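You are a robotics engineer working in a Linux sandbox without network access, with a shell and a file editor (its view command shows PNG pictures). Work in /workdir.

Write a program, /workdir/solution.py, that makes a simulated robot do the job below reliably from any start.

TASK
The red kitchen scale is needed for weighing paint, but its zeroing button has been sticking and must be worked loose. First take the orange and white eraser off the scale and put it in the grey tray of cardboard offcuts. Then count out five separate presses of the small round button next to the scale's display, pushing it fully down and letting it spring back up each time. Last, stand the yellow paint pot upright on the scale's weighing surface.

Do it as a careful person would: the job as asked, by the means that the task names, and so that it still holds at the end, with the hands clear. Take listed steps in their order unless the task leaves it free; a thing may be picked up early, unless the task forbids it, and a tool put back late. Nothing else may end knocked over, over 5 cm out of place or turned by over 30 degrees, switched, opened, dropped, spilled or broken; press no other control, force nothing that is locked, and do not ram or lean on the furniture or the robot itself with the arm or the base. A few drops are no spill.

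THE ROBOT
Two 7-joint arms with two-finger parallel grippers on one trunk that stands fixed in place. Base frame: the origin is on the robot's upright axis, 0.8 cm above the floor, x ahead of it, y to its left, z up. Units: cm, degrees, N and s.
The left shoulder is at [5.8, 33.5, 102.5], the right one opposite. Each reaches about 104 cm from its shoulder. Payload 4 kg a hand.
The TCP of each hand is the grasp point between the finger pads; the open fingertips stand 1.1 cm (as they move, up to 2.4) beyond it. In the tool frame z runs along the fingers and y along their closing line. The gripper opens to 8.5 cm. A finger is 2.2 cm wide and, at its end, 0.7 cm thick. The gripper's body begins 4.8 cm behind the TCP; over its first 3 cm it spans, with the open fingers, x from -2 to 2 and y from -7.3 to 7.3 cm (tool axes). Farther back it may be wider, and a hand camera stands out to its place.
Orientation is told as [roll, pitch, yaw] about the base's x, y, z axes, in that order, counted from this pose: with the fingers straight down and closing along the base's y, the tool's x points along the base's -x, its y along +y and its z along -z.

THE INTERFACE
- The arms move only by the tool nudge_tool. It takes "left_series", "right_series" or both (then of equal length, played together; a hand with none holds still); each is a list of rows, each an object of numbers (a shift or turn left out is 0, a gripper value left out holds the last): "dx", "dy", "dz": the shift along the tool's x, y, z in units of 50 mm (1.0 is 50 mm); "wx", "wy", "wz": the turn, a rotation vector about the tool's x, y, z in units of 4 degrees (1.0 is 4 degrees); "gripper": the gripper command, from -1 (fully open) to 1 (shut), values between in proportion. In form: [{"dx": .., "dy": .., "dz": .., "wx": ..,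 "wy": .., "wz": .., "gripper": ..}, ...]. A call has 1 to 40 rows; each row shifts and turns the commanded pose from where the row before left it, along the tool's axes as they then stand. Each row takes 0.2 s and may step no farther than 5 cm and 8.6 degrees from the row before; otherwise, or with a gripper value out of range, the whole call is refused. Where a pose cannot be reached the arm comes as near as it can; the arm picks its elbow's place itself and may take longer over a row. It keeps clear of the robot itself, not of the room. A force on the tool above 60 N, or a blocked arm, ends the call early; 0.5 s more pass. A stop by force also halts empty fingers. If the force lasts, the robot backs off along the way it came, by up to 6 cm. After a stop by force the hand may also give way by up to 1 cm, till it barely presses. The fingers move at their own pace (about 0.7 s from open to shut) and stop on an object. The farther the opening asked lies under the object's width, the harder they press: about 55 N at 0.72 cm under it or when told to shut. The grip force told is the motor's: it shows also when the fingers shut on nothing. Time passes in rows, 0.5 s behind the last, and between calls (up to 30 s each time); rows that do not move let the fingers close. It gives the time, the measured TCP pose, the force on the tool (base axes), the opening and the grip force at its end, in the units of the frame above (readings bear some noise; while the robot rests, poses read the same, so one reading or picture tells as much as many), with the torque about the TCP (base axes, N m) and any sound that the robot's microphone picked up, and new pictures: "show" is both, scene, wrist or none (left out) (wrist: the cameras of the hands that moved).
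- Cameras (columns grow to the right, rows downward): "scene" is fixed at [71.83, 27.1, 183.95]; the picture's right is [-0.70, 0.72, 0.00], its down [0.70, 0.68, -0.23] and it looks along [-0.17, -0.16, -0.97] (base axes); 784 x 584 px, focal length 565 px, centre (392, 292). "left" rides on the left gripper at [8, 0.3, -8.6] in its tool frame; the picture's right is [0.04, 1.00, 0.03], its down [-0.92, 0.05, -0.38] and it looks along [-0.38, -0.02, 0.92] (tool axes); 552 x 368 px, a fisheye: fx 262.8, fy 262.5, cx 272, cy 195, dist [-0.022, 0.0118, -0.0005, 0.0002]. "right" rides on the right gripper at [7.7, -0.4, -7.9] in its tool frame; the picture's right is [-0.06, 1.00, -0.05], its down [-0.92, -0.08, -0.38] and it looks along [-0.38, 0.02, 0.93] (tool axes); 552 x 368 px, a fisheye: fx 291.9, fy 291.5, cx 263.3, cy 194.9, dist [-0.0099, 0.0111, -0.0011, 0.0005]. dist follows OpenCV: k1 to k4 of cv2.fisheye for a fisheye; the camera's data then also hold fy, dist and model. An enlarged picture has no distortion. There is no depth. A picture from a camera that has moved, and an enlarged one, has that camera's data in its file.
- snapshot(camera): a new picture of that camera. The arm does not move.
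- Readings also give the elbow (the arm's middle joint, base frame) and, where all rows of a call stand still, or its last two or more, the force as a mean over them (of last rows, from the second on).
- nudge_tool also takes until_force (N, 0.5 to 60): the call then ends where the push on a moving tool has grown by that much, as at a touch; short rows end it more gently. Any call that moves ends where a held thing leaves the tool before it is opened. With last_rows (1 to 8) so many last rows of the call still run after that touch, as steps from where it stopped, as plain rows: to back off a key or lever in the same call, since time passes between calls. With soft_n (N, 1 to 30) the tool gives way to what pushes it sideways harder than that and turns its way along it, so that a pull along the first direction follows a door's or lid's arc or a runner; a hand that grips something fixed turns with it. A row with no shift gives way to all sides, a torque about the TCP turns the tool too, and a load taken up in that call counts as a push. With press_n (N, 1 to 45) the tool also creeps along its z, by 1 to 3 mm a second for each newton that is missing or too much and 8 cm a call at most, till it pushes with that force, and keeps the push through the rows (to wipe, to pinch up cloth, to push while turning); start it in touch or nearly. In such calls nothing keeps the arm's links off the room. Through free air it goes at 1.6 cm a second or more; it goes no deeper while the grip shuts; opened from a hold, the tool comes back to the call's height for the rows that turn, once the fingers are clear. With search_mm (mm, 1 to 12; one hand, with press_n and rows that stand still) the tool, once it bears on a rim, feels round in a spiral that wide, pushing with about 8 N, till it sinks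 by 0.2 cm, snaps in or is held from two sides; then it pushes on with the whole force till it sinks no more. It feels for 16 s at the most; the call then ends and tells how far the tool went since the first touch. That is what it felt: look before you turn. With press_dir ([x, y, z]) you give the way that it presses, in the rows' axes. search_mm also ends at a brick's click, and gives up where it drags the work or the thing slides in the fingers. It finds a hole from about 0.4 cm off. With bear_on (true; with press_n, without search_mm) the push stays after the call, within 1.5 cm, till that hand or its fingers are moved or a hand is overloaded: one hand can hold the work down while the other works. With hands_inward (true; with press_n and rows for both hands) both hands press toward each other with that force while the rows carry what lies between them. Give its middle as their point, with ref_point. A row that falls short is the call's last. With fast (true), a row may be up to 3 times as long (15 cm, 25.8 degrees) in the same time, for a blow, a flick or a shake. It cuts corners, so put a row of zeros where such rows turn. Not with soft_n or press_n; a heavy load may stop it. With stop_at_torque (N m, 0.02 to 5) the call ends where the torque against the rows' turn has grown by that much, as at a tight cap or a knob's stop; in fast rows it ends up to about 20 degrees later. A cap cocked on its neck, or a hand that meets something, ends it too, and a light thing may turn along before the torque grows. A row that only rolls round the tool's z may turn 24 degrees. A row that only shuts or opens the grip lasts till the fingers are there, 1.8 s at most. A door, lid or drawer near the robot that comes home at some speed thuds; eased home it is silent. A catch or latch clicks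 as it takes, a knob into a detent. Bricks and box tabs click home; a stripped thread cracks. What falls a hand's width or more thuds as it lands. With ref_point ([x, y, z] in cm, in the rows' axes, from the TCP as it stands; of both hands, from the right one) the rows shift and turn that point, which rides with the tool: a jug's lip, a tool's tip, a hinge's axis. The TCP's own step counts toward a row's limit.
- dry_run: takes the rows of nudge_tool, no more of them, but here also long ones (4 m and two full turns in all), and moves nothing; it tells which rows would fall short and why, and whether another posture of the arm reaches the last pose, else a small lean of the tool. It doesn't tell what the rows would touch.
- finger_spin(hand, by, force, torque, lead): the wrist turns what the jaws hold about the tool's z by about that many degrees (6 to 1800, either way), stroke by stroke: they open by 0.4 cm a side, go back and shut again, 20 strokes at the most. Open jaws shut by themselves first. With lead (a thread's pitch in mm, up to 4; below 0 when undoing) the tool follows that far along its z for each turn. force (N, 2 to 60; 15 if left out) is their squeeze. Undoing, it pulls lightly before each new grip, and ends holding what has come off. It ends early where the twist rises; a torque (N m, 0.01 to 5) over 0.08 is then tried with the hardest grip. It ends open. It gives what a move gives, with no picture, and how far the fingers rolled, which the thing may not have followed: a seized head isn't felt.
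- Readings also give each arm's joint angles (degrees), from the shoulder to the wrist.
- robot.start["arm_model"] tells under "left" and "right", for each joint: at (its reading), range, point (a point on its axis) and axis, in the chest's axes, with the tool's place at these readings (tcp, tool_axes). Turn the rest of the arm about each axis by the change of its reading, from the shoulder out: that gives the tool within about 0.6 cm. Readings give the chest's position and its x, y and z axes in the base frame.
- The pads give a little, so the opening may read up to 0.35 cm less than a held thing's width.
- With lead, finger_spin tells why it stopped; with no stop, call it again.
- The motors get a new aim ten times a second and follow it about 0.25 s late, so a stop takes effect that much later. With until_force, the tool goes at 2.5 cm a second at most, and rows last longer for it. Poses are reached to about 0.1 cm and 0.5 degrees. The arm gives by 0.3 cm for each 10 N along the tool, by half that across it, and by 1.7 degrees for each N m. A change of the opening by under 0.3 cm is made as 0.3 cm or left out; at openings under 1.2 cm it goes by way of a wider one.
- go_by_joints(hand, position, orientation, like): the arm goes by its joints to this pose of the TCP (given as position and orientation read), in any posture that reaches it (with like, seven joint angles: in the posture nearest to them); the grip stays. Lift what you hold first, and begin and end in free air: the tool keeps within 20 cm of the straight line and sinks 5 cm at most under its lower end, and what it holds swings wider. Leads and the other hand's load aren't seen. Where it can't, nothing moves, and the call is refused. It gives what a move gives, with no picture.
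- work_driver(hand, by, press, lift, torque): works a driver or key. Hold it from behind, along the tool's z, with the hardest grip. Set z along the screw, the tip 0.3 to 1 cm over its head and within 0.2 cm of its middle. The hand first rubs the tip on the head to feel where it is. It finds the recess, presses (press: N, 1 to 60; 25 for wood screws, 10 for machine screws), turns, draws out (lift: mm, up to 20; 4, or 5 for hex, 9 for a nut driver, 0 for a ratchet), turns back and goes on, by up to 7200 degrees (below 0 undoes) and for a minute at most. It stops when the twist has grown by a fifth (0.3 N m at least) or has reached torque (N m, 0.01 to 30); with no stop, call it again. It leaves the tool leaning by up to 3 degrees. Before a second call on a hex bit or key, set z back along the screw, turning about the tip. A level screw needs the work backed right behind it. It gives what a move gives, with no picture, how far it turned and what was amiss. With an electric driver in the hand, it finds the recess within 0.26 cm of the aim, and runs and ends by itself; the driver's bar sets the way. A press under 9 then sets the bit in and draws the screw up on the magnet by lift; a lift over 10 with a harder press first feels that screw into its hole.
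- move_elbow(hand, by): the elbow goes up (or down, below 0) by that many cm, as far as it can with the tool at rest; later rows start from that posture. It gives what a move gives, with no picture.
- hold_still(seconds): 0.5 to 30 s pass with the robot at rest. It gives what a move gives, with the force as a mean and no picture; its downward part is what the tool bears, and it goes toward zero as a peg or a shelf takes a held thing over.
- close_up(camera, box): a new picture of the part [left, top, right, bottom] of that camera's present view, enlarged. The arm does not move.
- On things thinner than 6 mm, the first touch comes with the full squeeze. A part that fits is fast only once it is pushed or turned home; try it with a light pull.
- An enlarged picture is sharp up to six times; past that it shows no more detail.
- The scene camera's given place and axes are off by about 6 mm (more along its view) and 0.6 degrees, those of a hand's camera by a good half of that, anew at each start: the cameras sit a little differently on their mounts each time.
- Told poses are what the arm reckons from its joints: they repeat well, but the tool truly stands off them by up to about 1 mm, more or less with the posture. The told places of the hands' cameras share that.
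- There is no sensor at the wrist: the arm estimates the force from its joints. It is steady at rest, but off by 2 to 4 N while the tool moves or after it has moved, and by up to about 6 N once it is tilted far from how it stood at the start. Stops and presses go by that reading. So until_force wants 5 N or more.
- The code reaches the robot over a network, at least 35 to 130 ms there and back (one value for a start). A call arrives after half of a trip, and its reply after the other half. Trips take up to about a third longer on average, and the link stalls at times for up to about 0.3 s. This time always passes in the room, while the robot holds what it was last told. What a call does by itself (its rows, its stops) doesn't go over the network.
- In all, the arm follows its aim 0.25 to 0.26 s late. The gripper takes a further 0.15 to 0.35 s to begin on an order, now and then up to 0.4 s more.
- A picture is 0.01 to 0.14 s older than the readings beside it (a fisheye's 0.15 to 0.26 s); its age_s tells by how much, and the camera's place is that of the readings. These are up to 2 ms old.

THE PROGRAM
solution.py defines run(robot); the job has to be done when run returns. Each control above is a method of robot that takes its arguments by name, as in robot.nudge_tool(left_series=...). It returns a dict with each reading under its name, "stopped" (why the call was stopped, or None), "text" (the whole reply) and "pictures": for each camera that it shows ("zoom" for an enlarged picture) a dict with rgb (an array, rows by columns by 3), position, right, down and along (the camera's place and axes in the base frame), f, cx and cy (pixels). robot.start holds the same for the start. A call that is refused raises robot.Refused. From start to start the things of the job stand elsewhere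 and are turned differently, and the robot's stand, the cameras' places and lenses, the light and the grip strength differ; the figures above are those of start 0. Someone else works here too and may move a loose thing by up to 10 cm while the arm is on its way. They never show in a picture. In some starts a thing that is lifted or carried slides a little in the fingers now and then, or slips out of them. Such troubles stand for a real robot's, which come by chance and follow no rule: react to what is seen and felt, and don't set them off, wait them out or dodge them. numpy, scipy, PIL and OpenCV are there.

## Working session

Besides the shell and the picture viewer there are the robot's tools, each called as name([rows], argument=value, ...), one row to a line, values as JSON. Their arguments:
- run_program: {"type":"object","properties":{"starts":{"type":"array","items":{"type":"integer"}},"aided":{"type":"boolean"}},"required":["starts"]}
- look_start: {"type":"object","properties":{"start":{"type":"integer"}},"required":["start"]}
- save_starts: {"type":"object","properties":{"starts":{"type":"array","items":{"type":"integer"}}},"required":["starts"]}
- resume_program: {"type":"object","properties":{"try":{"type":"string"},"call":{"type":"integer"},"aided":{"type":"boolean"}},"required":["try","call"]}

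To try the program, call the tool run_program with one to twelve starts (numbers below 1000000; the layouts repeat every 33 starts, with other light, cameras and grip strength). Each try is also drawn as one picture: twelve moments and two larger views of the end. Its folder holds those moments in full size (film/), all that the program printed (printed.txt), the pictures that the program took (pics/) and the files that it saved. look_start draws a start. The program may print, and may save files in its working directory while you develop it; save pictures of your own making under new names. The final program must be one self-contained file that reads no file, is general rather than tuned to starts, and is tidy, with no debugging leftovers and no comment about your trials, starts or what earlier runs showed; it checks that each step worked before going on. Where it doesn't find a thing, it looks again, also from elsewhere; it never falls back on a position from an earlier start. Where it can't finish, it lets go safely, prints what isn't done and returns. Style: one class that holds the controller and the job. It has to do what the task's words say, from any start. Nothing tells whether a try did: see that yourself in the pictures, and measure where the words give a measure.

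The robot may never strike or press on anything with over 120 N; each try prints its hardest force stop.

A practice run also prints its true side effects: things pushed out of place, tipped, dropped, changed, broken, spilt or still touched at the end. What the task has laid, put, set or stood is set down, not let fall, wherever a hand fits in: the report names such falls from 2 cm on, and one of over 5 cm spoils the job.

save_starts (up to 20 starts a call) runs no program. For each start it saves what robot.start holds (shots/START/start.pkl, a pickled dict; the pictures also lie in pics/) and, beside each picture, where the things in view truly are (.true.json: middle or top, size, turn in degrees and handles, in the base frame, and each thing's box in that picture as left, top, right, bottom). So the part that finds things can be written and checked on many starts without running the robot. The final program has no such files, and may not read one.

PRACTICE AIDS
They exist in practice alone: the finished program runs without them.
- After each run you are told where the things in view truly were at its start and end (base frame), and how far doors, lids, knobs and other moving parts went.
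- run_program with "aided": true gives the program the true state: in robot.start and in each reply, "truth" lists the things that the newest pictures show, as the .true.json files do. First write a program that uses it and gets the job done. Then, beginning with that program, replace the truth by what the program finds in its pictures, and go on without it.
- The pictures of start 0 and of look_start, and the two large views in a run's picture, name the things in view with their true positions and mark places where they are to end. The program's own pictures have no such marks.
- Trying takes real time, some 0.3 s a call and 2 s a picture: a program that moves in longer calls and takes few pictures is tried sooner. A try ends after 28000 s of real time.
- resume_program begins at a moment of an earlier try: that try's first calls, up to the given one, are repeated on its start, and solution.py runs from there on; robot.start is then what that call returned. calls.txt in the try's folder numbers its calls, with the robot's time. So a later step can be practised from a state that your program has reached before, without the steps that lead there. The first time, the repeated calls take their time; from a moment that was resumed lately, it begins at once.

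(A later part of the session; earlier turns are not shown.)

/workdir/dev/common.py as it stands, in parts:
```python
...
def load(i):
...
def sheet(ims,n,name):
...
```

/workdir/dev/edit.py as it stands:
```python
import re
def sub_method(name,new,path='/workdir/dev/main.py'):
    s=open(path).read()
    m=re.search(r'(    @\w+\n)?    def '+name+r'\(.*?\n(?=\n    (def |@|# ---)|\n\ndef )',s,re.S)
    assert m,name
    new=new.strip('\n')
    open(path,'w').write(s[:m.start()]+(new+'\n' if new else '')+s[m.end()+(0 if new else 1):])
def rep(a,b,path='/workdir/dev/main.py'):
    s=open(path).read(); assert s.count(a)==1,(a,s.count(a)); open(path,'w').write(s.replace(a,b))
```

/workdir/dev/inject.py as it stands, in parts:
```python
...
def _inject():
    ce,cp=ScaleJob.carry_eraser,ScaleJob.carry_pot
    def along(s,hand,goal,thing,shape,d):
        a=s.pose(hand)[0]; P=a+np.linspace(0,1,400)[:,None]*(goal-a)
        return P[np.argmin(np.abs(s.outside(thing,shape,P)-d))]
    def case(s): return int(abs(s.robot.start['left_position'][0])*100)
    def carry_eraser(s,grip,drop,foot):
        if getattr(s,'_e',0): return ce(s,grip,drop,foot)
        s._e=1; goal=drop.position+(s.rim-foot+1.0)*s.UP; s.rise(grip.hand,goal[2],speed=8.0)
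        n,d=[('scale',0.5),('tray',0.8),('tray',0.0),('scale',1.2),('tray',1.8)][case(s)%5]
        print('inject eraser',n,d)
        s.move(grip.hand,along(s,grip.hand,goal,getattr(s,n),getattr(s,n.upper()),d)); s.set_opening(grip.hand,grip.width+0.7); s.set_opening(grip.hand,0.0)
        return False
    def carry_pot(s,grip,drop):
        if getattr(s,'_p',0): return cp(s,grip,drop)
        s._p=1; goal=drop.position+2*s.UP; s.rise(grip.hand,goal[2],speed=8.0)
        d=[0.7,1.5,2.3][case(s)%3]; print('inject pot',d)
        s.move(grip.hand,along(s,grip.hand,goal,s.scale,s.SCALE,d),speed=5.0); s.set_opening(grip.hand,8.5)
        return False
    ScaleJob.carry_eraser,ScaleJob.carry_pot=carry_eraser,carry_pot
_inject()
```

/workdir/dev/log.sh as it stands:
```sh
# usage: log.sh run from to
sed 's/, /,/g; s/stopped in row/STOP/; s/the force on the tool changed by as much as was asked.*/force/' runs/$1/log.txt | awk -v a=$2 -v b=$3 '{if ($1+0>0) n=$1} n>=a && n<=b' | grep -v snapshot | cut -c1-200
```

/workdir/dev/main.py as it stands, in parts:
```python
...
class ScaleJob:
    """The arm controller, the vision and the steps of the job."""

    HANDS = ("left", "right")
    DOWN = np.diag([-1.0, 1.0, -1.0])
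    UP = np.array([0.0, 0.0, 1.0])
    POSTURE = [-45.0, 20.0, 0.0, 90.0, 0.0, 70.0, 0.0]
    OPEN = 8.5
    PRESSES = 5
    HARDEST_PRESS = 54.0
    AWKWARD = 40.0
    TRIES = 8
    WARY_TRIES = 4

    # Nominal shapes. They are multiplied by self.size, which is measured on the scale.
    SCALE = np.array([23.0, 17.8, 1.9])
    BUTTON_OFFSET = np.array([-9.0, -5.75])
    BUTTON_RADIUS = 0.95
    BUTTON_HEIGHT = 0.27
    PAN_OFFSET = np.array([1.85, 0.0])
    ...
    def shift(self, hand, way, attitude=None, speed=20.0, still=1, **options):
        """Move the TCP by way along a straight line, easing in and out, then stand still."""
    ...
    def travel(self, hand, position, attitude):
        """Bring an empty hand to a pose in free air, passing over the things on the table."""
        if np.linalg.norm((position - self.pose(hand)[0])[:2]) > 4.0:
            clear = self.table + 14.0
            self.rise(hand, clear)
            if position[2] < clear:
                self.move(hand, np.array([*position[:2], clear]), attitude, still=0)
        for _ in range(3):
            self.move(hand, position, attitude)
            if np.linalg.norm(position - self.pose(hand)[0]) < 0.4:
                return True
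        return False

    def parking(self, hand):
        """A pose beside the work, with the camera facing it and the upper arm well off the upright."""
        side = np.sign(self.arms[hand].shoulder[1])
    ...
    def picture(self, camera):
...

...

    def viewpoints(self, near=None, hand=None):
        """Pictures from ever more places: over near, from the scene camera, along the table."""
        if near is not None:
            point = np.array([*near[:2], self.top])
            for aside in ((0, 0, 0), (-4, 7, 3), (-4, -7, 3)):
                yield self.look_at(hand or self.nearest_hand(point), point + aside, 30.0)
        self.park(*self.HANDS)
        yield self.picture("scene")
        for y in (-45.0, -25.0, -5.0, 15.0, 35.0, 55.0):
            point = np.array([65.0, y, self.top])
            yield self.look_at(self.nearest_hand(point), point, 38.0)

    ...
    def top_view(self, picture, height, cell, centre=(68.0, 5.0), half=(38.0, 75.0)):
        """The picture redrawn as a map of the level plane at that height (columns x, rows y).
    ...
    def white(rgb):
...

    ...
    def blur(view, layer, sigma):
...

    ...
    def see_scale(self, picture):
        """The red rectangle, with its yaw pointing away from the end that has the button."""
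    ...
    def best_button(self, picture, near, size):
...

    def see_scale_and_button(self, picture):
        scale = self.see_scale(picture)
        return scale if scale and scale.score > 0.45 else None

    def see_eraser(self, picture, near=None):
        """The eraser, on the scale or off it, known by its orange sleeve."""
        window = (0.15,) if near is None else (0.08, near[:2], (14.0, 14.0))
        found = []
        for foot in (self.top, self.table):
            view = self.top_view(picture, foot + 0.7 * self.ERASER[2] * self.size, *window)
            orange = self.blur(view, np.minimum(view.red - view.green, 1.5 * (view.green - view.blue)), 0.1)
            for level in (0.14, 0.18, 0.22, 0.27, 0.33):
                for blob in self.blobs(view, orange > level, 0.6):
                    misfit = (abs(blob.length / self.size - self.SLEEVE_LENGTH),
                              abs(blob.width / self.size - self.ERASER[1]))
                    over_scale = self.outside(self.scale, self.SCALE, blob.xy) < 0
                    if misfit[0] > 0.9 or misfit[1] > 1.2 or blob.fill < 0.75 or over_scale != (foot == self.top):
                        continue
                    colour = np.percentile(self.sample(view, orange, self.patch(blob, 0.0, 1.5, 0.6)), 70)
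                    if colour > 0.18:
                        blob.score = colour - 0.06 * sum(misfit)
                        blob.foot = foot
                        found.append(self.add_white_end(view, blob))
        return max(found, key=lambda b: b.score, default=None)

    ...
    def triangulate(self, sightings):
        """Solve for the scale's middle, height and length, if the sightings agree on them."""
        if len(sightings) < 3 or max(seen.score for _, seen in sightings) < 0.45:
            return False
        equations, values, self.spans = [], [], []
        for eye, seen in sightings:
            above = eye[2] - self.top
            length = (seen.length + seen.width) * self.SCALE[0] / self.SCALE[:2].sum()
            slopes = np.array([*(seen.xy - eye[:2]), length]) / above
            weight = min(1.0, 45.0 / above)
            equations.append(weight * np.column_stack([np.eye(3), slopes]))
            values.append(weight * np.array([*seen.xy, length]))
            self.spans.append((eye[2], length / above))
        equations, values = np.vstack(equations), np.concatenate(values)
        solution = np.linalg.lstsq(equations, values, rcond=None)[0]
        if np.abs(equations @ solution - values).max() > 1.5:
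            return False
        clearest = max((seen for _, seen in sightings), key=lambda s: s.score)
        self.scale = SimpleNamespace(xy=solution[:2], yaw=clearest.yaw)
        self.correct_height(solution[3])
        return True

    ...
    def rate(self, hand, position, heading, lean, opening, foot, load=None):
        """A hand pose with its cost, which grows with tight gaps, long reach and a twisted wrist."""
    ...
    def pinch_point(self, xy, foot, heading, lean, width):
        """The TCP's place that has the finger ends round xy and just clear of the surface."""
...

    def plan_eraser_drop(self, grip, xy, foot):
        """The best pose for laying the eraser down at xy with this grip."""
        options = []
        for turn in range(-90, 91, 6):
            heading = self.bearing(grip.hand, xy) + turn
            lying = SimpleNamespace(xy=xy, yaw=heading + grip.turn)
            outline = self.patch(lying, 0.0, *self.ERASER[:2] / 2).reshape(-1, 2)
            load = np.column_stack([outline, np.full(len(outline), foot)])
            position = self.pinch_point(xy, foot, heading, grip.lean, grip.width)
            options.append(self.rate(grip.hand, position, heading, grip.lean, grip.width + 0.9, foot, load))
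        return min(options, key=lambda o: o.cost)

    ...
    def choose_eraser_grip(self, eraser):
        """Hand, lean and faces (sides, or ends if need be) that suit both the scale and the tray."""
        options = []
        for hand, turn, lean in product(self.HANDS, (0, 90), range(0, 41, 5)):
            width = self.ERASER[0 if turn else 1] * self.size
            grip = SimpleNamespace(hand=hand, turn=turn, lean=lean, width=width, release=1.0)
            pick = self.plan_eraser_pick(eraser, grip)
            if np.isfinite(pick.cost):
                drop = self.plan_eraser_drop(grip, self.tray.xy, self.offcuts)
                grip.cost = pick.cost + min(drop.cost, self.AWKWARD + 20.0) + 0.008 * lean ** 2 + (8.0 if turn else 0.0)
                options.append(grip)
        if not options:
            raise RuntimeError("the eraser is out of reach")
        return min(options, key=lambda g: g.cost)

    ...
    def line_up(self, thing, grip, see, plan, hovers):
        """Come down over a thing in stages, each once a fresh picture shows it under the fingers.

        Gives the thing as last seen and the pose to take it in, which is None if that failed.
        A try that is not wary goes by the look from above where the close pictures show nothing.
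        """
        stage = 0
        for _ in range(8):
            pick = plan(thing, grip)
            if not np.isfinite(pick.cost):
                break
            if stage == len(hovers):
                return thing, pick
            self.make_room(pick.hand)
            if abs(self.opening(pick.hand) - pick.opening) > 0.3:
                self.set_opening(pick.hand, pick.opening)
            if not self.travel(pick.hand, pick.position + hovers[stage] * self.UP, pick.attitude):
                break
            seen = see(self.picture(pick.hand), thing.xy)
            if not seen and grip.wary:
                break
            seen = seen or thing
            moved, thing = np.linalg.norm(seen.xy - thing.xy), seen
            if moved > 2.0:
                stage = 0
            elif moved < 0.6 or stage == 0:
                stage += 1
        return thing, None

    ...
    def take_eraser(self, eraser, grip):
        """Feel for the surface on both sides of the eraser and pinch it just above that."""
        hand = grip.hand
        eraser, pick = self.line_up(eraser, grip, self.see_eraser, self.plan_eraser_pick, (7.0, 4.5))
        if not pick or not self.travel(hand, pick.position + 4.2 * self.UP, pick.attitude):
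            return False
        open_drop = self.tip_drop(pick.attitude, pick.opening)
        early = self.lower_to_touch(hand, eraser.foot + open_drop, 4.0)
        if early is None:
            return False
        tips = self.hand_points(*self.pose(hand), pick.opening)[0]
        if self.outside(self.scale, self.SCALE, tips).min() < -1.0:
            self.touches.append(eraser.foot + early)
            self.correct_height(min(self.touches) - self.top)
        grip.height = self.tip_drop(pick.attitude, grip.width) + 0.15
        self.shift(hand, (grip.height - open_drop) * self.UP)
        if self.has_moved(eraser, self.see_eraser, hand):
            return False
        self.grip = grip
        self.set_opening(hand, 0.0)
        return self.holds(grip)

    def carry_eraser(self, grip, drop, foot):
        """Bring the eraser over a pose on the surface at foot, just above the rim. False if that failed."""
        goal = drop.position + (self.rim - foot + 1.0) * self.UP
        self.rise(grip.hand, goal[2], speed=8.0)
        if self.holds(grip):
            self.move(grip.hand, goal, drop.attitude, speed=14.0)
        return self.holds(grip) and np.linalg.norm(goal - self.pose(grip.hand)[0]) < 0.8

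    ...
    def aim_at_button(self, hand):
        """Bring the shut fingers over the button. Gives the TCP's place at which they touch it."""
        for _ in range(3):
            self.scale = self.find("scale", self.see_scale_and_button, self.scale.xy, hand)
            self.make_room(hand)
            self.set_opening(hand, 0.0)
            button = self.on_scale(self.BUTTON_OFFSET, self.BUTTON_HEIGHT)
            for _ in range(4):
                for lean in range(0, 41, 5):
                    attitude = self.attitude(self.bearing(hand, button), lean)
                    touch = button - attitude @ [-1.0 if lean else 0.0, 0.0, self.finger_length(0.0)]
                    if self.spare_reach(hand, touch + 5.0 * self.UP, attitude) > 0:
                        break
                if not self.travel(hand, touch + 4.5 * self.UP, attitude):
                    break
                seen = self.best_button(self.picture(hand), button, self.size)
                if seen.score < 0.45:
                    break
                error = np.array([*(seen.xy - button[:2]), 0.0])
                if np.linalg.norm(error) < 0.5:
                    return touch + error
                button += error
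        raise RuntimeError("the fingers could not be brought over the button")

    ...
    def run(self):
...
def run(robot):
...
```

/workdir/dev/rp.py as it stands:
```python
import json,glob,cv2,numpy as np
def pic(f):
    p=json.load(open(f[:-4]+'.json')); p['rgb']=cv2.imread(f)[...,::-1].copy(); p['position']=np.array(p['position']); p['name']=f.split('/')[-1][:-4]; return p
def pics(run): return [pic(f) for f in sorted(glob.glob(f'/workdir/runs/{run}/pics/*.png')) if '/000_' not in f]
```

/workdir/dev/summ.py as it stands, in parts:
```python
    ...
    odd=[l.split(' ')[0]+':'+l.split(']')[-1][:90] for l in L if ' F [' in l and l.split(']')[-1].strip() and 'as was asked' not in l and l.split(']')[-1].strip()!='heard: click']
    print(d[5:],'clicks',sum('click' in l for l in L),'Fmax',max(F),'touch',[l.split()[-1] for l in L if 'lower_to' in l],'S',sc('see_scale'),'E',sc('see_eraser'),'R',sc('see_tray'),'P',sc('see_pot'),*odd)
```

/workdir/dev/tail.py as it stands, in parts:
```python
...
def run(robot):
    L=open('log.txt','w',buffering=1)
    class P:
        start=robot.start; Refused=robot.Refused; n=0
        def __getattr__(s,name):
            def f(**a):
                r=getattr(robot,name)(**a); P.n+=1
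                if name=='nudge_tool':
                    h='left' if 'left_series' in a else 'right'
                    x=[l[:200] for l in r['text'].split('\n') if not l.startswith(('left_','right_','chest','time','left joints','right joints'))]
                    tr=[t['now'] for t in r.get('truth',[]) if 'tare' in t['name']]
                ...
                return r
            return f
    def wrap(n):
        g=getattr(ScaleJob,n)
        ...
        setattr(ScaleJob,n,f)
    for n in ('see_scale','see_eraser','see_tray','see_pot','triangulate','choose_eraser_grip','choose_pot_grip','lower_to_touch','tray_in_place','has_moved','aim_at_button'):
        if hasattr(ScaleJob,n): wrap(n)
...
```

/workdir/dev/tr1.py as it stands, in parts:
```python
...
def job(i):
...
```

View /workdir/dev/w.png

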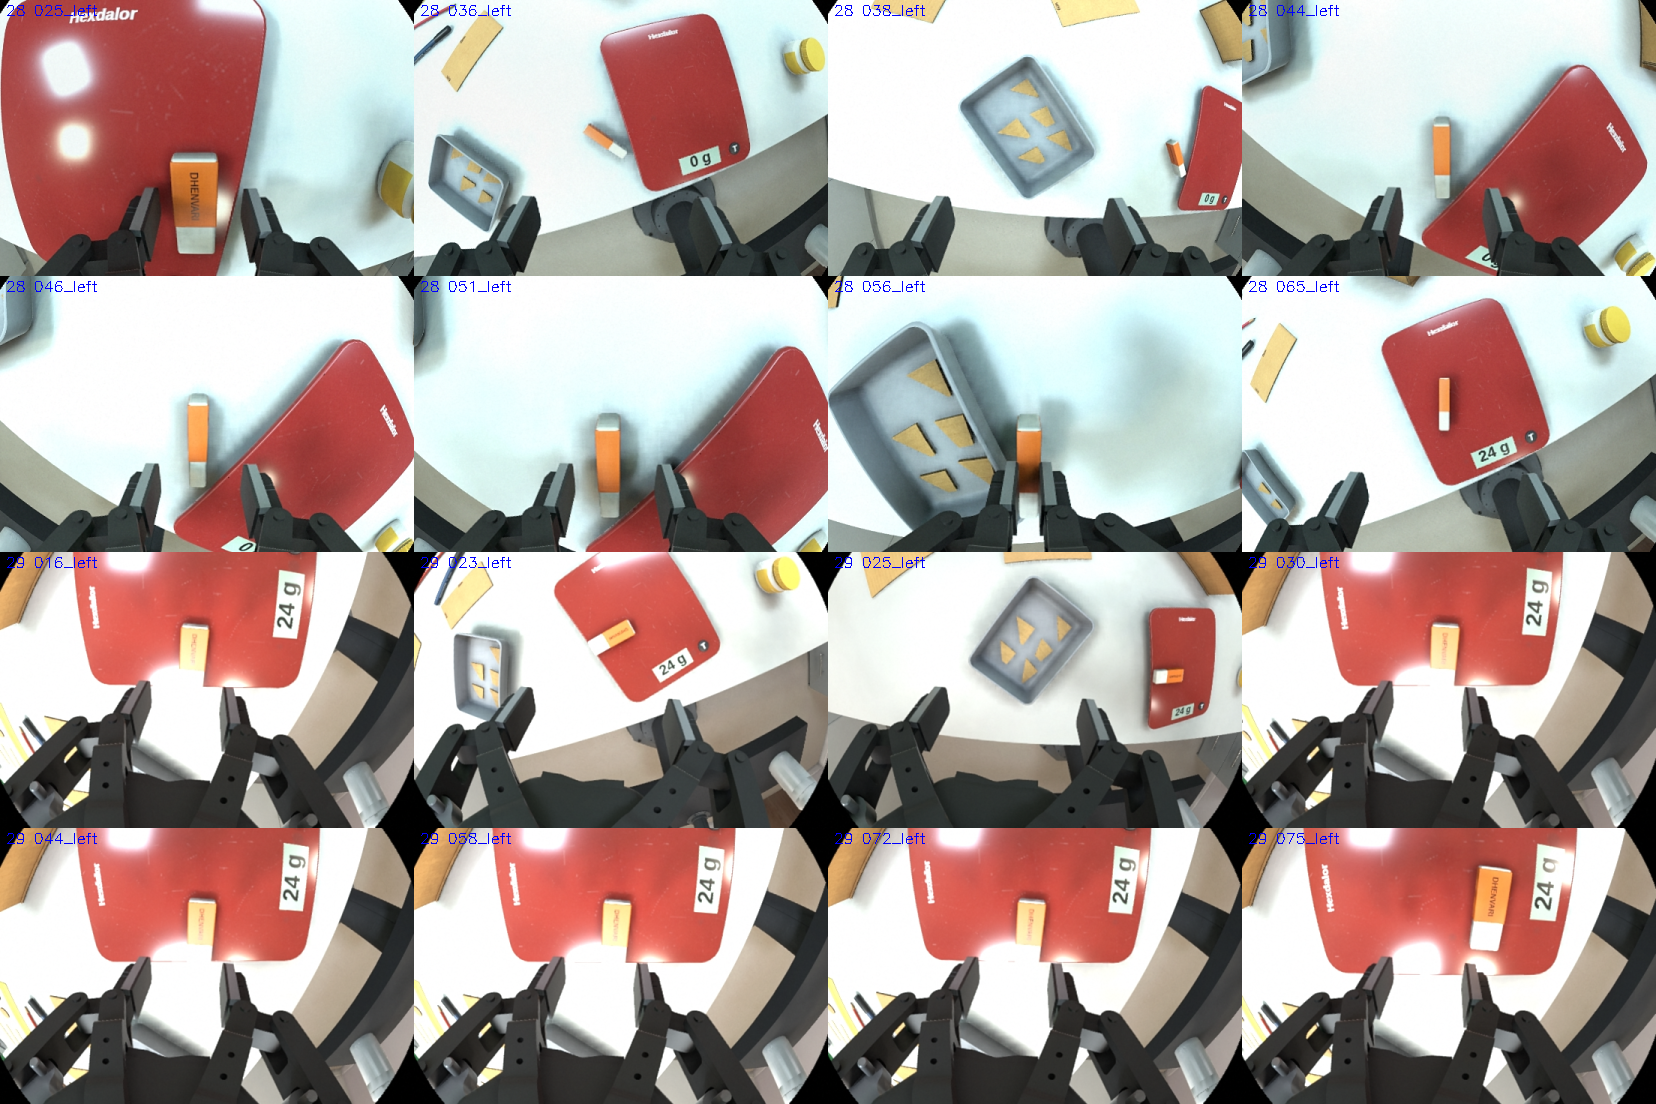

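```bash
cd /workdir && cat > /tmp/e.py <<'E'
import sys; sys.path.insert(0,'/workdir/dev')
from edit import *
rep('''    def viewpoints(self, near=None, hand=None):''','''    def glance(self, hand, see, near):
        """What see finds near a place from where the hand hovers or, against glare, from a little aside."""
        if seen := see(self.picture(hand), near):
            return seen
        self.shift(hand, np.array([-3.5, 0.0, 2.0]))
        return see(self.picture(hand), near)

    def viewpoints(self, near=None, hand=None):''')
rep("seen = see(self.picture(pick.hand), thing.xy)\n            if not seen and","seen = self.glance(pick.hand, see, thing.xy)\n            if not seen and")
rep('''                seen = self.best_button(self.picture(hand), button, self.size)
                if seen.score < 0.45:
                    break
''','''                seen = self.glance(hand, self.see_button, button)
                if not seen:
                    break
''')
rep('''    def see_scale_and_button(self, picture):
        scale = self.see_scale(picture)
        return scale if scale and scale.score > 0.45 else None
''','''    def see_button(self, picture, near):
        button = self.best_button(picture, near, self.size)
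        return button if button.score > self.CLEAR_BUTTON else None

    def see_scale_and_button(self, picture):
        scale = self.see_scale(picture)
        return scale if scale and scale.score > self.CLEAR_BUTTON else None
''')
rep("for _, seen in sightings) < 0.45:","for _, seen in sightings) < self.CLEAR_BUTTON:")
rep("    AWKWARD = 40.0\n","    CLEAR_BUTTON = 0.45\n    AWKWARD = 40.0\n")
rep("position = self.pinch_point(xy, foot, heading, grip.lean, grip.width)\n            options.append(self.rate(grip.hand, position, heading, grip.lean, grip.width + 0.9",
    "position = self.pinch_point(xy, foot + grip.hang, heading, grip.lean, grip.width)\n            options.append(self.rate(grip.hand, position, heading, grip.lean, grip.width + 0.9")
rep("width=width, release=1.0)","width=width, release=1.0, hang=0.0)")
rep('''        """Feel for the surface on both sides of the eraser and pinch it just above that."""
''','''        """Feel for the surface on both sides of the eraser and pinch it just above that.

        Off the scale, a finger may land on something higher; the eraser then hangs that much under the fingers.
        """
''')
rep('''            return False
        tips = self.hand_points''','''            return False
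        if eraser.foot < self.top:
            grip.hang = max(early, 0.0)
        tips = self.hand_points''')
E
python3 /tmp/e.py; sed -i "s/'aim_at_button')/'aim_at_button','see_button')/" dev/tail.py; sed -i "s/'P',sc('see_pot')/'B',sc('see_button'),'P',sc('see_pot')/" dev/summ.py
sed -i 's/ScaleJob.carry_eraser,ScaleJob.carry_pot=carry_eraser,carry_pot/ScaleJob.carry_eraser=carry_eraser/' dev/inject.py
cat dev/main.py dev/inject.py dev/tail.py > solution.py; python3 -c "import solution"; sh dev/log.sh 010_start9 100 135 | cut -c1-150 | sed 's/ j \[[^]]*\]//'
```

```text
100 161.6 r 8 [71.17,-10.17,88.69] [0,25,-161] F [-1.1,-1.2,-3.5] o 6.12 59.9
101 163.7 r 8 [71.42,-7.19,88.68] [0,25,-159] F [-1.2,-1.3,-2.4] o 6.12 59.6
102 165.9 r 8 [71.75,-4.43,88.73] [0,25,-157] F [-0.7,-1.3,-3.0] o 6.12 58.9
103 168.0 r 8 [71.91,-1.55,88.67] [0,25,-155] F [-1.2,-1.4,-3.5] o 6.12 58.8
104 169.2 r 8 [72.03,-1.26,88.7] [0,25,-154] F [-1.0,-1.2,-3.1] o 6.12 59.5 right hand out of reach,approached as far as t
105 170.2 r 13 [72.24,-1.3,88.75] [0,25,-154] F [-1.3,-1.5,-3.2] o 6.12 59.4 right hand out of reach,approached as far as 
106 174.9 r 21 [71.17,-10.18,88.66] [0,25,-154] F [-0.8,-0.8,-2.1] o 6.12 59.4
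107 177.1 r 8 [71.13,-10.2,85.97] [0,25,-154] F [-1.6,-1.0,-2.0] o 6.12 58.6
108 180.0 r 12 [71.14,-10.17,84.91] [0,25,-154] F [-2.1,-1.1,-0.8] o 6.12 59.2 STOP 12 (right hand): force
   > lower_to_touch 0.12
109 181.4 r 2 [71.14,-10.17,84.91] [0,25,-154] F [-1.7,-1.1,-1.1] o 8.52 0.1
110 183.6 r 8 [71.1,-10.22,95.11] [0,25,-154] F [-1.7,-0.5,-3.1] o 8.52 0.0
111 185.3 r 6 [68.32,-11.32,103.18] [0,12,-160] F [-0.8,-0.7,-2.1] o 8.52 0.1
   > see_pot {xy=[71.2,-10.0] yaw=0 score=0.88 foot=81.17}
   > see_scale {xy=[71.08,4.21] yaw=-14.04 length=23.43 width=18.10 fill=0.67 score=0.80}
   > choose_pot_grip {hand=right lean=25 width=6.16 release=3.50 cost=1.93}
113 188.0 r 9 [71.19,-10.03,93.76] [0,25,-120] F [-0.6,0.2,-0.8] o 8.52 0.0
   > see_pot {xy=[70.92,-10.04] yaw=0 score=0.83 foot=81.17}
115 189.8 r 5 [70.89,-9.96,90.23] [0,25,-130] F [-0.1,-0.9,0.2] o 8.52 0.1
   > see_pot {xy=[70.96,-10.0] yaw=0 score=0.82 foot=81.17}
117 193.3 r 14 [71.06,-9.99,84.82] [0,25,-130] F [-0.8,0.0,-1.3] o 8.52 0.0
   > see_pot {xy=[71.0,-9.88] yaw=0 score=0.74 foot=81.17}
   > has_moved False
119 195.5 r 2 [71.06,-9.98,84.84] [0,25,-130] F [-1.1,-0.4,-1.3] o 5.96 47.4
120 197.3 r 6 [71.04,-10.02,88.73] [0,25,-130] F [-1.2,-1.5,-3.8] o 5.96 47.3
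121 199.6 r 8 [71.34,-7.24,88.66] [0,25,-134] F [-0.8,-1.4,-3.7] o 5.96 47.9
122 201.9 r 8 [71.65,-4.5,88.66] [0,25,-138] F [-1.9,-1.8,-2.9] o 5.96 47.8
123 204.1 r 8 [71.92,-1.65,88.7] [0,25,-142] F [-0.9,-2.7,-3.4] o 5.96 47.0
124 205.8 r 8 [72.12,-0.03,88.77] [0,25,-145] F [-0.9,-0.5,-3.8] o 5.96 47.6 right hand out of reach,approached as far as 
125 206.8 r 10 [72.23,-0.06,88.74] [0,25,-146] F [-0.9,-0.1,-3.3] o 5.96 47.6 right hand out of reach,approached as far as
126 207.7 r 2 [72.24,-0.06,88.77] [0,25,-146] F [-0.9,-0.2,-3.3] o 5.96 47.6
127 209.9 r 8 [72.32,-0.07,86.79] [0,25,-146] F [-0.7,-0.8,-0.7] o 5.96 47.5 STOP 8 (right hand): force
   > lower_to_touch 2.00
128 211.5 r 2 [72.23,-0.05,86.81] [0,25,-146] F [-0.5,-0.5,-1.1] o 8.52 0.1
129 212.6 r 7 [72.34,-0.2,89.67] [0,25,-146] F [-1.1,-1.2,-2.8] o 8.52 0.1 right hand out of reach,approached as far as th
130 213.6 r 5 [72.34,-0.27,90.69] [0,25,-146] F [-0.4,-0.7,-3.2] o 8.52 0.1 right hand out of reach,approached as far as t
131 214.4 r 7 [72.19,-0.51,91.2] [0,25,-147] F [0.0,-1.2,-2.1] o 8.52 0.1 right hand out of reach,approached as far as the
132 215.1 r 7 [72.14,-0.74,91.76] [0,25,-147] F [-0.6,-0.2,-1.8] o 8.52 0.2 right hand out of reach,approached as far as t
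133 215.9 r 6 [71.98,-0.99,92.39] [-1,25,-148] F [-1.1,-0.6,-1.7] o 8.52 0.0 right hand out of reach,approached as far as 
   > see_pot {xy=[72.0,0.2] yaw=0 score=0.87 foot=83.09}
   > see_scale {xy=[70.82,4.39] yaw=-14.04 length=23.53 width=18.14 fill=0.63 score=0.83}
   > choose_pot_grip {hand=left lean=20 width=6.16 release=3.50 cost=0.50}
135 217.0 r 2 [72.06,-1.08,93.35] [-1,25,-148] F [0.2,-1.2,-2.0] o 8.52 0.1 right hand out of reach,approached as far as t
```

run_program(starts=[28,29,1])

```text
start 28: the program ran to its end; ended at 225 s after 135 calls; force stops 0; side effects: none; picture: runs/015_start28/film.png
truly, at the start (base frame, cm): eraser middle [58.5, -8.4, 82.0], turned -179.0 degrees; offcut tray top [63.2, 35.1, 79.9], turned 36.0 degrees; kitchen scale tare button middle [50.4, -6.7, 81.5], slid to -0.0 (shut 0.0, open 0.2); yellow paint pot middle [59.2, -26.9, 82.7], turned -88.0 degrees; kitchen scale pan top [62.0, -2.3, 81.4], turned -97.0 degrees; yellow paint lid middle [59.2, -26.9, 85.6], turned -88.0 degrees; cardboard offcut middle [61.0, 30.7, 80.1], turned 25.0 degrees; cardboard offcut middle [58.7, 34.5, 80.1], turned 32.0 degrees; kitchen scale middle [60.1, -2.0, 80.4], turned -97.0 degrees; offcut tray middle [63.2, 35.1, 81.6], turned 36.0 degrees; cardboard offcut middle [64.4, 33.2, 80.1], turned 27.0 degrees; cardboard offcut middle [62.1, 37.0, 80.1], turned 39.0 degrees
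truly, at the end (base frame, cm): eraser middle [63.4, 35.2, 80.9], turned -143.0 degrees; offcut tray top [63.2, 35.1, 79.9], turned 36.0 degrees; kitchen scale tare button middle [50.4, -6.7, 81.5], slid to -0.0 (shut 0.0, open 0.2); yellow paint pot middle [61.6, -1.9, 84.6], turned -72.0 degrees; kitchen scale pan top [62.0, -2.3, 81.4], turned -97.0 degrees; cardboard offcut middle [58.7, 34.5, 80.1], turned 32.0 degrees; offcut tray middle [63.2, 35.1, 81.6], turned 36.0 degrees; cardboard offcut middle [62.1, 37.0, 80.1], turned 39.0 degrees; cardboard offcut middle [61.0, 30.7, 80.1], turned 25.0 degrees; cardboard offcut middle [64.4, 33.2, 80.1], turned 27.0 degrees; cardboard offcut middle [67.8, 35.7, 80.1], turned 35.0 degrees; instant glue bottle middle [79.6, -29.8, 84.9], turned -45.0 degrees
truly, parts that move: kitchen scale tare button slides from 0 (shut) to 2 (open) mm: -0 at the start, -0 to 2.1 on the way, -0 at the end; open box crank turns from 0 (shut) to 360 (open) degrees: -0 at the start, -0 to -0 on the way, -0 at the end; cardboard paddle slides from -7 (shut) to 1 (open) mm: -0.1 at the start, -0.1 to -0.1 on the way, -0.1 at the end; coin bank drawer slides from 0 (shut) to 87 (open) mm: 0 at the start, 0 to 0 on the way, 0 at the end
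inject eraser scale 1.2
Done: put the eraser in the tray
Done: press the button five times
Done: stand the paint pot on the scale

start 29: the program ran to its end; ended at 247 s after 163 calls; force stops 0; side effects: eraser was let fall 5 cm into its place; picture: runs/015_start29/film.png
truly, at the start (base frame, cm): eraser middle [62.6, 5.8, 83.6], turned 98.0 degrees; offcut tray top [66.2, 31.1, 81.5], turned -35.0 degrees; kitchen scale tare button middle [56.4, -7.4, 83.1], slid to -0.0 (shut 0.0, open 0.2); yellow paint pot middle [64.5, -26.2, 84.3], turned -89.0 degrees; kitchen scale pan top [66.0, 0.8, 83.0], turned -77.0 degrees; yellow paint lid middle [64.5, -26.2, 87.2], turned -89.0 degrees; cardboard offcut middle [61.2, 31.8, 81.7], turned -47.0 degrees; cardboard offcut middle [64.7, 29.3, 81.7], turned -44.0 degrees; kitchen scale middle [64.1, 0.4, 82.0], turned -77.0 degrees; offcut tray middle [66.2, 31.1, 83.2], turned -35.0 degrees; cardboard offcut middle [64.0, 35.3, 81.7], turned -39.0 degrees; cardboard offcut middle [68.3, 26.9, 81.7], turned -36.0 degrees; cardboard offcut middle [67.6, 32.8, 81.7], turned -32.0 degrees
truly, at the end (base frame, cm): eraser middle [67.6, 28.6, 82.3], turned 143.0 degrees; offcut tray top [66.2, 31.1, 81.5], turned -35.0 degrees; kitchen scale tare button middle [56.4, -7.4, 83.1], slid to -0.0 (shut 0.0, open 0.2); yellow paint pot middle [66.0, 0.8, 86.2], turned -67.0 degrees; kitchen scale pan top [66.0, 0.8, 83.0], turned -77.0 degrees; cardboard offcut middle [61.2, 31.8, 81.7], turned -47.0 degrees; cardboard offcut middle [64.0, 35.3, 81.7], turned -39.0 degrees; offcut tray middle [66.2, 31.1, 83.2], turned -35.0 degrees; cardboard offcut middle [64.4, 28.3, 81.7], turned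 -60.0 degrees; cardboard offcut middle [67.6, 32.8, 81.7], turned -32.0 degrees; cardboard offcut middle [68.3, 26.9, 81.7], turned -36.0 degrees; glue tip cap middle [75.3, -37.4, 81.6], turned 77.0 degrees; coin middle [72.2, -61.5, 81.2], turned -33.0 degrees; cardboard top panel middle [82.8, 29.3, 81.2], turned -82.0 degrees; yellow paint lid middle [66.0, 0.8, 89.2], turned -67.0 degrees
truly, parts that move: kitchen scale tare button slides from 0 (shut) to 2 (open) mm: -0 at the start, -0 to 2.2 on the way, -0 at the end; open box crank turns from 0 (shut) to 360 (open) degrees: -0 at the start, -0 to -0 on the way, -0 at the end; cardboard paddle slides from -7 (shut) to 1 (open) mm: -0.1 at the start, -0.1 to -0.1 on the way, -0.1 at the end
inject eraser tray 0.0
Done: put the eraser in the tray
Done: press the button five times
Done: stand the paint pot on the scale

start 1: the program ran to its end; ended at 296 s after 174 calls; force stops 0; side effects: none; picture: runs/015_start1/film.png
truly, at the start (base frame, cm): eraser middle [70.7, -12.2, 83.9], turned 67.0 degrees; offcut tray top [71.8, 12.3, 81.8], turned -173.0 degrees; kitchen scale tare button middle [59.7, -12.0, 83.4], slid to -0.0 (shut 0.0, open 0.2); yellow paint pot middle [67.0, -32.3, 84.6], turned -95.0 degrees; kitchen scale pan top [71.8, -8.7, 83.3], turned -103.0 degrees; yellow paint lid middle [67.0, -32.3, 87.5], turned -95.0 degrees; kitchen scale middle [69.9, -8.3, 82.3], turned -103.0 degrees; glue tip cap middle [80.4, -36.2, 81.9], turned 135.0 degrees
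truly, at the end (base frame, cm): eraser middle [71.3, 12.9, 82.7], turned 28.0 degrees; offcut tray top [71.9, 13.0, 81.8], turned -173.0 degrees; kitchen scale tare button middle [59.7, -12.0, 83.4], slid to -0.0 (shut 0.0, open 0.2); yellow paint pot middle [71.5, -9.3, 86.5], turned -140.0 degrees; kitchen scale pan top [71.8, -8.7, 83.3], turned -103.0 degrees; yellow paint lid middle [71.5, -9.3, 89.4], turned -140.0 degrees; cardboard offcut middle [67.6, 14.6, 82.0], turned -174.0 degrees
truly, parts that move: kitchen scale tare button slides from 0 (shut) to 2 (open) mm: -0 at the start, -0 to 2.1 on the way, -0 at the end; cardboard paddle slides from -7 (shut) to 1 (open) mm: -0.1 at the start, -0.1 to -0.1 on the way, -0.1 at the end; open box crank turns from 0 (shut) to 360 (open) degrees: -0 at the start, -0 to -0 on the way, -0 at the end; coin bank drawer slides from 0 (shut) to 88 (open) mm: 0 at the start, 0 to 0 on the way, 0 at the end; coin tipper turns from 0 (shut) to 62 (open) degrees: -0 at the start, -0 to -0 on the way, -0 at the end; coin bank crank turns from 0 (shut) to 360 (open) degrees: -0 at the start, -0 to -0 on the way, -0 at the end; push rod slides from -1 (shut) to 26 (open) mm: -0.1 at the start, -0.1 to -0.1 on the way, -0.1 at the end
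inject eraser tray 0.8
Done: put the eraser in the tray
Done: press the button five times
Done: stand the paint pot on the scale
```

```bash
cd /workdir; python3 dev/summ.py 015 | cut -c1-420; grep -n -B3 -A4 'has_moved False' runs/015_start29/log.txt | head -9 | sed 's/ j \[[^]]*\]//' | cut -c1-130; python3 - <<'E'
import sys; sys.path.insert(0,'dev')
from tr1 import *
v=[]
for i in range(33):
    T=load(i)[1]
    if 'offcut tray' in T and 'kitchen scale pan_top' in T and 'offcut tray_top' in T:
        k=T['offcut tray']['size'][0]/15.7; top=T['kitchen scale pan_top']['top'][2]
        v.append((k,T['offcut tray']['foot_top_z'][1]-top-2.3*k,T['offcut tray']['foot_top_z'][1]-T['offcut tray_top']['top'][2]))
v=np.array(v); print(len(v),v.min(0).round(2),v.mean(0).round(2),v.max(0).round(2))
E
```

```text
015_start1 clicks 5 Fmax 13.7 touch ['0.19', '3.45', '3.21', '-0.00', 'None', '4.05', '0.10'] S .84 .63 .84 .84 .83 .83 .81 .86 .83 .56 .86 E .41 .41 .39 .37 .35 .37 .35 .33 .33 .39 .35 .33 .35 .39 .34 .35 .16 R .67 .70 .70 .69 .69 .70 B .87 P .84 .84 .82 .81 .53 .84 .81 .80 .42 .85
015_start28 clicks 5 Fmax 17.3 touch ['-0.25', '0.01', '-0.01', 'None', '0.08'] S .78 .77 .60 .84 .84 .75 .83 .77 .85 E .40 .33 .36 .22 .27 .32 .33 .35 .30 .20 .22 .22 .25 R .77 .72 .74 .72 .73 B .86 P .83 .86 .84 .82 .53 .88
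015_start29 clicks 5 Fmax 17.8 touch ['0.33', '0.01'] S .83 .70 .82 .83 .84 .84 .84 .77 .83 .71 .83 E .45 - - .26 - - .24 - - .24 - - .28 - - .32 - - - .18 - .12 .20 .17 R .73 .71 .72 .72 .72 .72 .71 B .87 P .85 .85 .81 .78 .61 .84
130-87 117.1 l 2 [57.92, -1.04, 85.54] [0, 0, 101] F [0.2, 0.7, 0.3] o 4.72 0.0
131-88 snapshot {'camera': 'left'}
132-   > see_eraser {xy=[57.76, -0.73] yaw=-81.03 length=4.02 width=2.34 fill=0.84 score=0.20 foot=83.01}
133:   > has_moved False
134-89 118.8 l 2 [57.91, -1.04, 85.52] [0, 0, 101] F [0.4, 0.5, 0.6] o 2.36 33.1
135-90 120.6 l 6 [57.96, -1.02, 88.87] [0, 0, 101] F [-0.8, 1.3, -0.7] o 2.36 33.0
136-91 123.2 l 10 [65.11, 25.75, 88.78] [0, 0, 101] F [-0.7, -0.5, 1.1] o 2.36 32.8
137-92 124.5 l 2 [65.11, 25.73, 88.8] [0, 0, 101] F [-0.6, -0.5, 1.4] o 3.04 0.1
--
26 [ 0.89 -0.07  3.3 ] [0.98 0.   3.7 ] [1.03 0.04 3.9 ]
```

```bash
cd /workdir && cat > /tmp/a.py <<'E'
import sys; sys.path.insert(0,'dev')
from tr1 import *
j,T=job(29); P=pics('015_start29'); ims=[];ims2=[]
print([(i,p['name']) for i,p in enumerate(P)][:30])
for k,xy in ((4,(62.6,5.8)),(5,(62.6,5.8)),(6,(62.6,5.8)),(22,(57.8,-.8)),(23,(57.8,-.8)),(24,(57.8,-.8)),(25,(57.8,-.8))):
    p=P[k]; v=j.top_view(p,j.top+.85,.05,xy,(5.,5.))
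    o=j.blur(v,np.minimum(v.red-v.green,1.5*(v.green-v.blue)),.1)
    print(p['name'],j.white(np.float32(p['rgb'])),[np.round([c[y,x] for c in (v.red,v.green,v.blue,o)],2).tolist() for x,y in ((100,80),(104,70),(40,80),(160,80))])
    ims.append(np.uint8(np.clip(np.dstack([v.red,v.green,v.blue])*230,0,255))); ims2.append(cv2.applyColorMap(np.uint8(np.clip(o/.4,0,1)*255),cv2.COLORMAP_JET)[...,::-1])
sheet(ims+ims2,7,'dev/w.png')
E
python3 /tmp/a.py | sed 's/\(\.[0-9][0-9]\)[0-9]*/\1/g'
```

```text
[(0, '007_scene'), (1, '008_left'), (2, '009_right'), (3, '011_left'), (4, '016_left'), (5, '019_left'), (6, '025_left'), (7, '027_left'), (8, '032_left'), (9, '035_left'), (10, '041_left'), (11, '043_left'), (12, '048_left'), (13, '051_left'), (14, '057_left'), (15, '059_left'), (16, '064_left'), (17, '067_left'), (18, '073_left'), (19, '075_left'), (20, '080_left'), (21, '083_left'), (22, '085_left'), (23, '090_left'), (24, '092_left'), (25, '094_left'), (26, '096_left'), (27, '099_left'), (28, '101_left'), (29, '107_left')]
016_left [255. 255. 255.] [[1.0, 0.97, 0.72, 0.02], [1.0, 0.95, 0.69, 0.03], [0.92, 0.43, 0.37, 0.07], [0.92, 0.44, 0.41, 0.05]]
019_left [255. 255. 255.] [[1.0, 0.89, 0.64, 0.10], [1.0, 0.88, 0.62, 0.10], [0.86, 0.37, 0.34, 0.05], [0.85, 0.34, 0.31, 0.07]]
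025_left [254. 255. 254.] [[1.0, 0.75, 0.43, 0.25], [1.0, 0.75, 0.43, 0.25], [0.75, 0.28, 0.25, 0.05], [0.75, 0.33, 0.30, 0.05]]
085_left [255. 255. 255.] [[1.0, 0.64, 0.34, 0.33], [1.0, 0.66, 0.36, 0.33], [0.85, 0.46, 0.41, 0.07], [0.64, 0.27, 0.23, 0.05]]
090_left [255. 255. 255.] [[1.0, 0.86, 0.58, 0.15], [0.98, 0.73, 0.51, 0.23], [1.0, 1.0, 0.98, 0.00], [0.92, 0.38, 0.34, 0.05]]
092_left [255. 255. 254.] [[1.0, 0.81, 0.57, 0.18], [0.97, 0.68, 0.47, 0.25], [1.0, 1.0, 1.0, -0.00], [0.86, 0.34, 0.31, 0.05]]
094_left [255. 255. 255.] [[1.0, 0.81, 0.58, 0.18], [0.92, 0.66, 0.49, 0.23], [1.0, 1.0, 0.99, 0.00], [0.89, 0.40, 0.37, 0.05]]
```

View /workdir/dev/w.png

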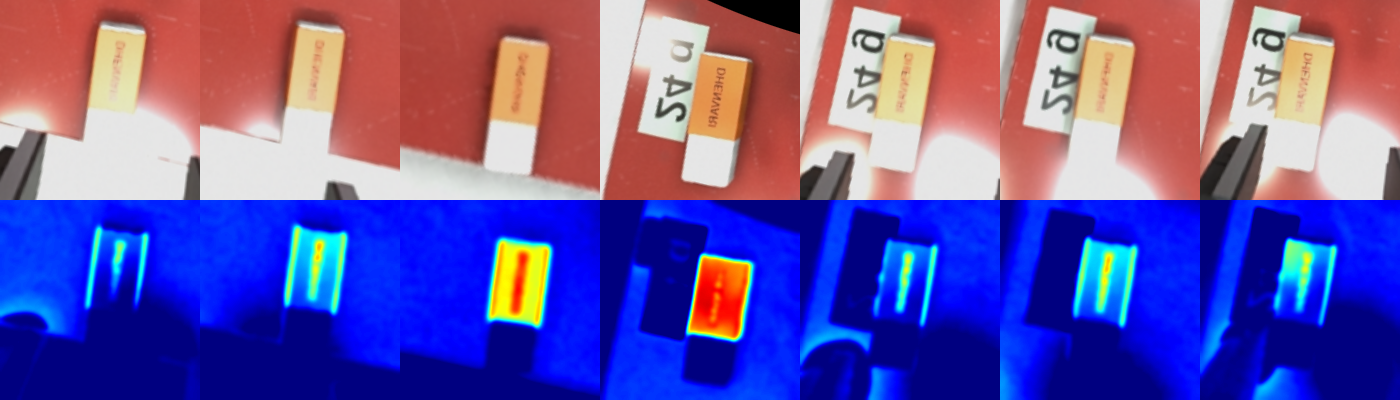

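```bash
cd /workdir && cp dev/main.py dev/main_v15.py && cat > /tmp/e.py <<'E'
import sys; sys.path.insert(0,'/workdir/dev')
from edit import *
rep('''        """The eraser, on the scale or off it, known by its orange sleeve."""
''','''        """The eraser, on the scale or off it, known by its orange sleeve.

        On the scale, where no cardboard lies, a sleeve that glare has paled to yellow counts too.
        """
''')
rep('''        for foot in (self.top, self.table):
            view = self.top_view(picture, foot + 0.7 * self.ERASER[2] * self.size, *window)
            orange = self.blur(view, np.minimum(view.red - view.green, 1.5 * (view.green - view.blue)), 0.1)
''','''        for foot, paled in ((self.top, 0.2), (self.table, 0.0)):
            view = self.top_view(picture, foot + 0.7 * self.ERASER[2] * self.size, *window)
            orange = self.blur(view, np.minimum(view.red - view.green + paled, 1.5 * (view.green - view.blue)), 0.1)
''')
rep("(self.rim - foot + 1.0) * self.UP","(self.rim - foot + 0.9) * self.UP")
E
python3 /tmp/e.py; cat > dev/tr4.py <<'E'
import sys,time,json; sys.path.insert(0,'dev')
from tr1 import *
import main_v15
cv2.setNumThreads(1)
from multiprocessing import Pool
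def one(run):
    i=int(run.split('start')[1]); j,T=job(i); out=[]
    f=lambda x:'None' if not x else f"{x.xy.round(1)} {x.yaw:.0f} {x.score:.2f} {x.length:.1f}x{x.width:.1f}"
    for p in pics(run):
        a=main_v15.ScaleJob.see_eraser(j,p); b=j.see_eraser(p)
        if bool(a)!=bool(b) or (a and np.linalg.norm(a.xy-b.xy)>.7): out.append(f"{run} {p['name']} true {T['eraser']['centre'][:2]} old {f(a)} new {f(b)}")
    return out
if __name__=='__main__':
    runs=[r for r in sorted(os.listdir('runs')) if r[:3] in sys.argv[1:]]
    print('\n'.join(sorted(sum(Pool(2).map(one,runs,1),[]))))
E
python3 dev/tr4.py 008 010 011 013 014 015 | cut -c1-150
```

```text
010_start3 009_right true [69.3, 1.1] old None new [69.6  1.6] 48 0.40 3.6x2.4
011_start11 110_left true [64.5, -5.8] old [72.3 26.2] 27 0.30 3.6x2.6 new [69.6 -5.8] -63 0.32 3.9x1.5
011_start22 126_left true [66.7, -5.0] old [65.7 15.2] 27 0.28 3.3x2.2 new [63.2 -5.4] -72 0.31 3.8x2.0
013_start28 008_left true [58.5, -8.4] old [ 59.4 -11.1] 0 0.37 3.8x2.6 new [58.9 -9.2] 0 0.39 3.8x2.6
013_start29 016_left true [62.6, 5.8] old None new [63.3  5.3] -83 0.26 3.9x2.6
013_start29 030_left true [62.6, 5.8] old None new [63.2  5.3] -81 0.31 3.9x2.5
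013_start29 044_left true [62.6, 5.8] old None new [63.3  5.2] -83 0.29 3.9x2.5
013_start29 058_left true [62.6, 5.8] old None new [63.2  5.3] -82 0.25 3.9x2.6
013_start29 072_left true [62.6, 5.8] old None new [63.3  5.3] -82 0.30 3.9x2.5
013_start29 084_left true [62.6, 5.8] old None new [57.9 -1.8] -82 0.33 3.9x2.4
013_start29 086_left true [62.6, 5.8] old None new [57.7 -1.8] -81 0.27 3.9x2.5
013_start29 092_left true [62.6, 5.8] old None new [57.7 -1.8] -82 0.23 4.0x2.5
013_start29 174_left true [62.6, 5.8] old None new [65.6 -2.5] 90 0.28 3.4x1.3
013_start31 008_left true [77.7, -10.0] old None new [77.9 -9.6] 63 0.39 3.6x2.8
014_start0 010_left true [68.4, 6.8] old [68.2  6.4] 18 0.40 4.0x3.4 new None
014_start28 011_left true [58.5, -8.4] old [59.  -8.1] 0 0.31 4.0x3.2 new None
014_start31 008_left true [77.7, -10.0] old None new [77.9 -9.6] 63 0.39 3.6x2.8
015_start1 199_left true [70.7, -12.2] old [71.6 12.5] 33 0.17 3.8x3.0 new [ 70.5 -10.6] 82 0.19 3.7x1.5
015_start28 008_left true [58.5, -8.4] old [ 59.4 -11.1] 0 0.37 3.8x2.6 new [58.9 -9.2] 0 0.39 3.8x2.6
015_start29 016_left true [62.6, 5.8] old None new [63.3  5.3] -82 0.25 3.9x2.6
015_start29 019_left true [62.6, 5.8] old None new [63.2  5.3] -82 0.32 3.8x2.5
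015_start29 032_left true [62.6, 5.8] old None new [63.3  5.3] -82 0.30 3.9x2.5
015_start29 035_left true [62.6, 5.8] old None new [63.2  5.3] -81 0.27 3.8x2.6
015_start29 048_left true [62.6, 5.8] old None new [63.2  5.3] -83 0.31 4.0x2.5
015_start29 051_left true [62.6, 5.8] old None new [63.2  5.3] -82 0.34 3.9x2.5
015_start29 064_left true [62.6, 5.8] old None new [63.3  5.3] -82 0.32 4.0x2.6
015_start29 067_left true [62.6, 5.8] old None new [63.2  5.2] -82 0.29 3.9x2.6
015_start29 080_left true [62.6, 5.8] old None new [63.3  5.3] -82 0.33 3.8x2.4
015_start29 083_left true [62.6, 5.8] old None new [63.2  5.3] -82 0.29 4.0x2.6
015_start29 090_left true [62.6, 5.8] old None new [57.8 -0.7] -81 0.28 3.9x2.5
015_start29 092_left true [62.6, 5.8] old None new [57.8 -0.8] -81 0.32 3.8x2.5
015_start29 094_left true [62.6, 5.8] old None new [57.8 -0.8] -81 0.32 3.9x2.5
015_start29 099_left true [62.6, 5.8] old None new [57.8 -0.7] -81 0.28 4.0x2.5
015_start29 101_left true [62.6, 5.8] old None new [57.8 -0.7] -81 0.34 3.9x2.6
015_start29 187_left true [62.6, 5.8] old [69.3 27.9] -37 0.18 4.0x2.9 new [65.6 -2.6] -90 0.20 3.2x1.3
```

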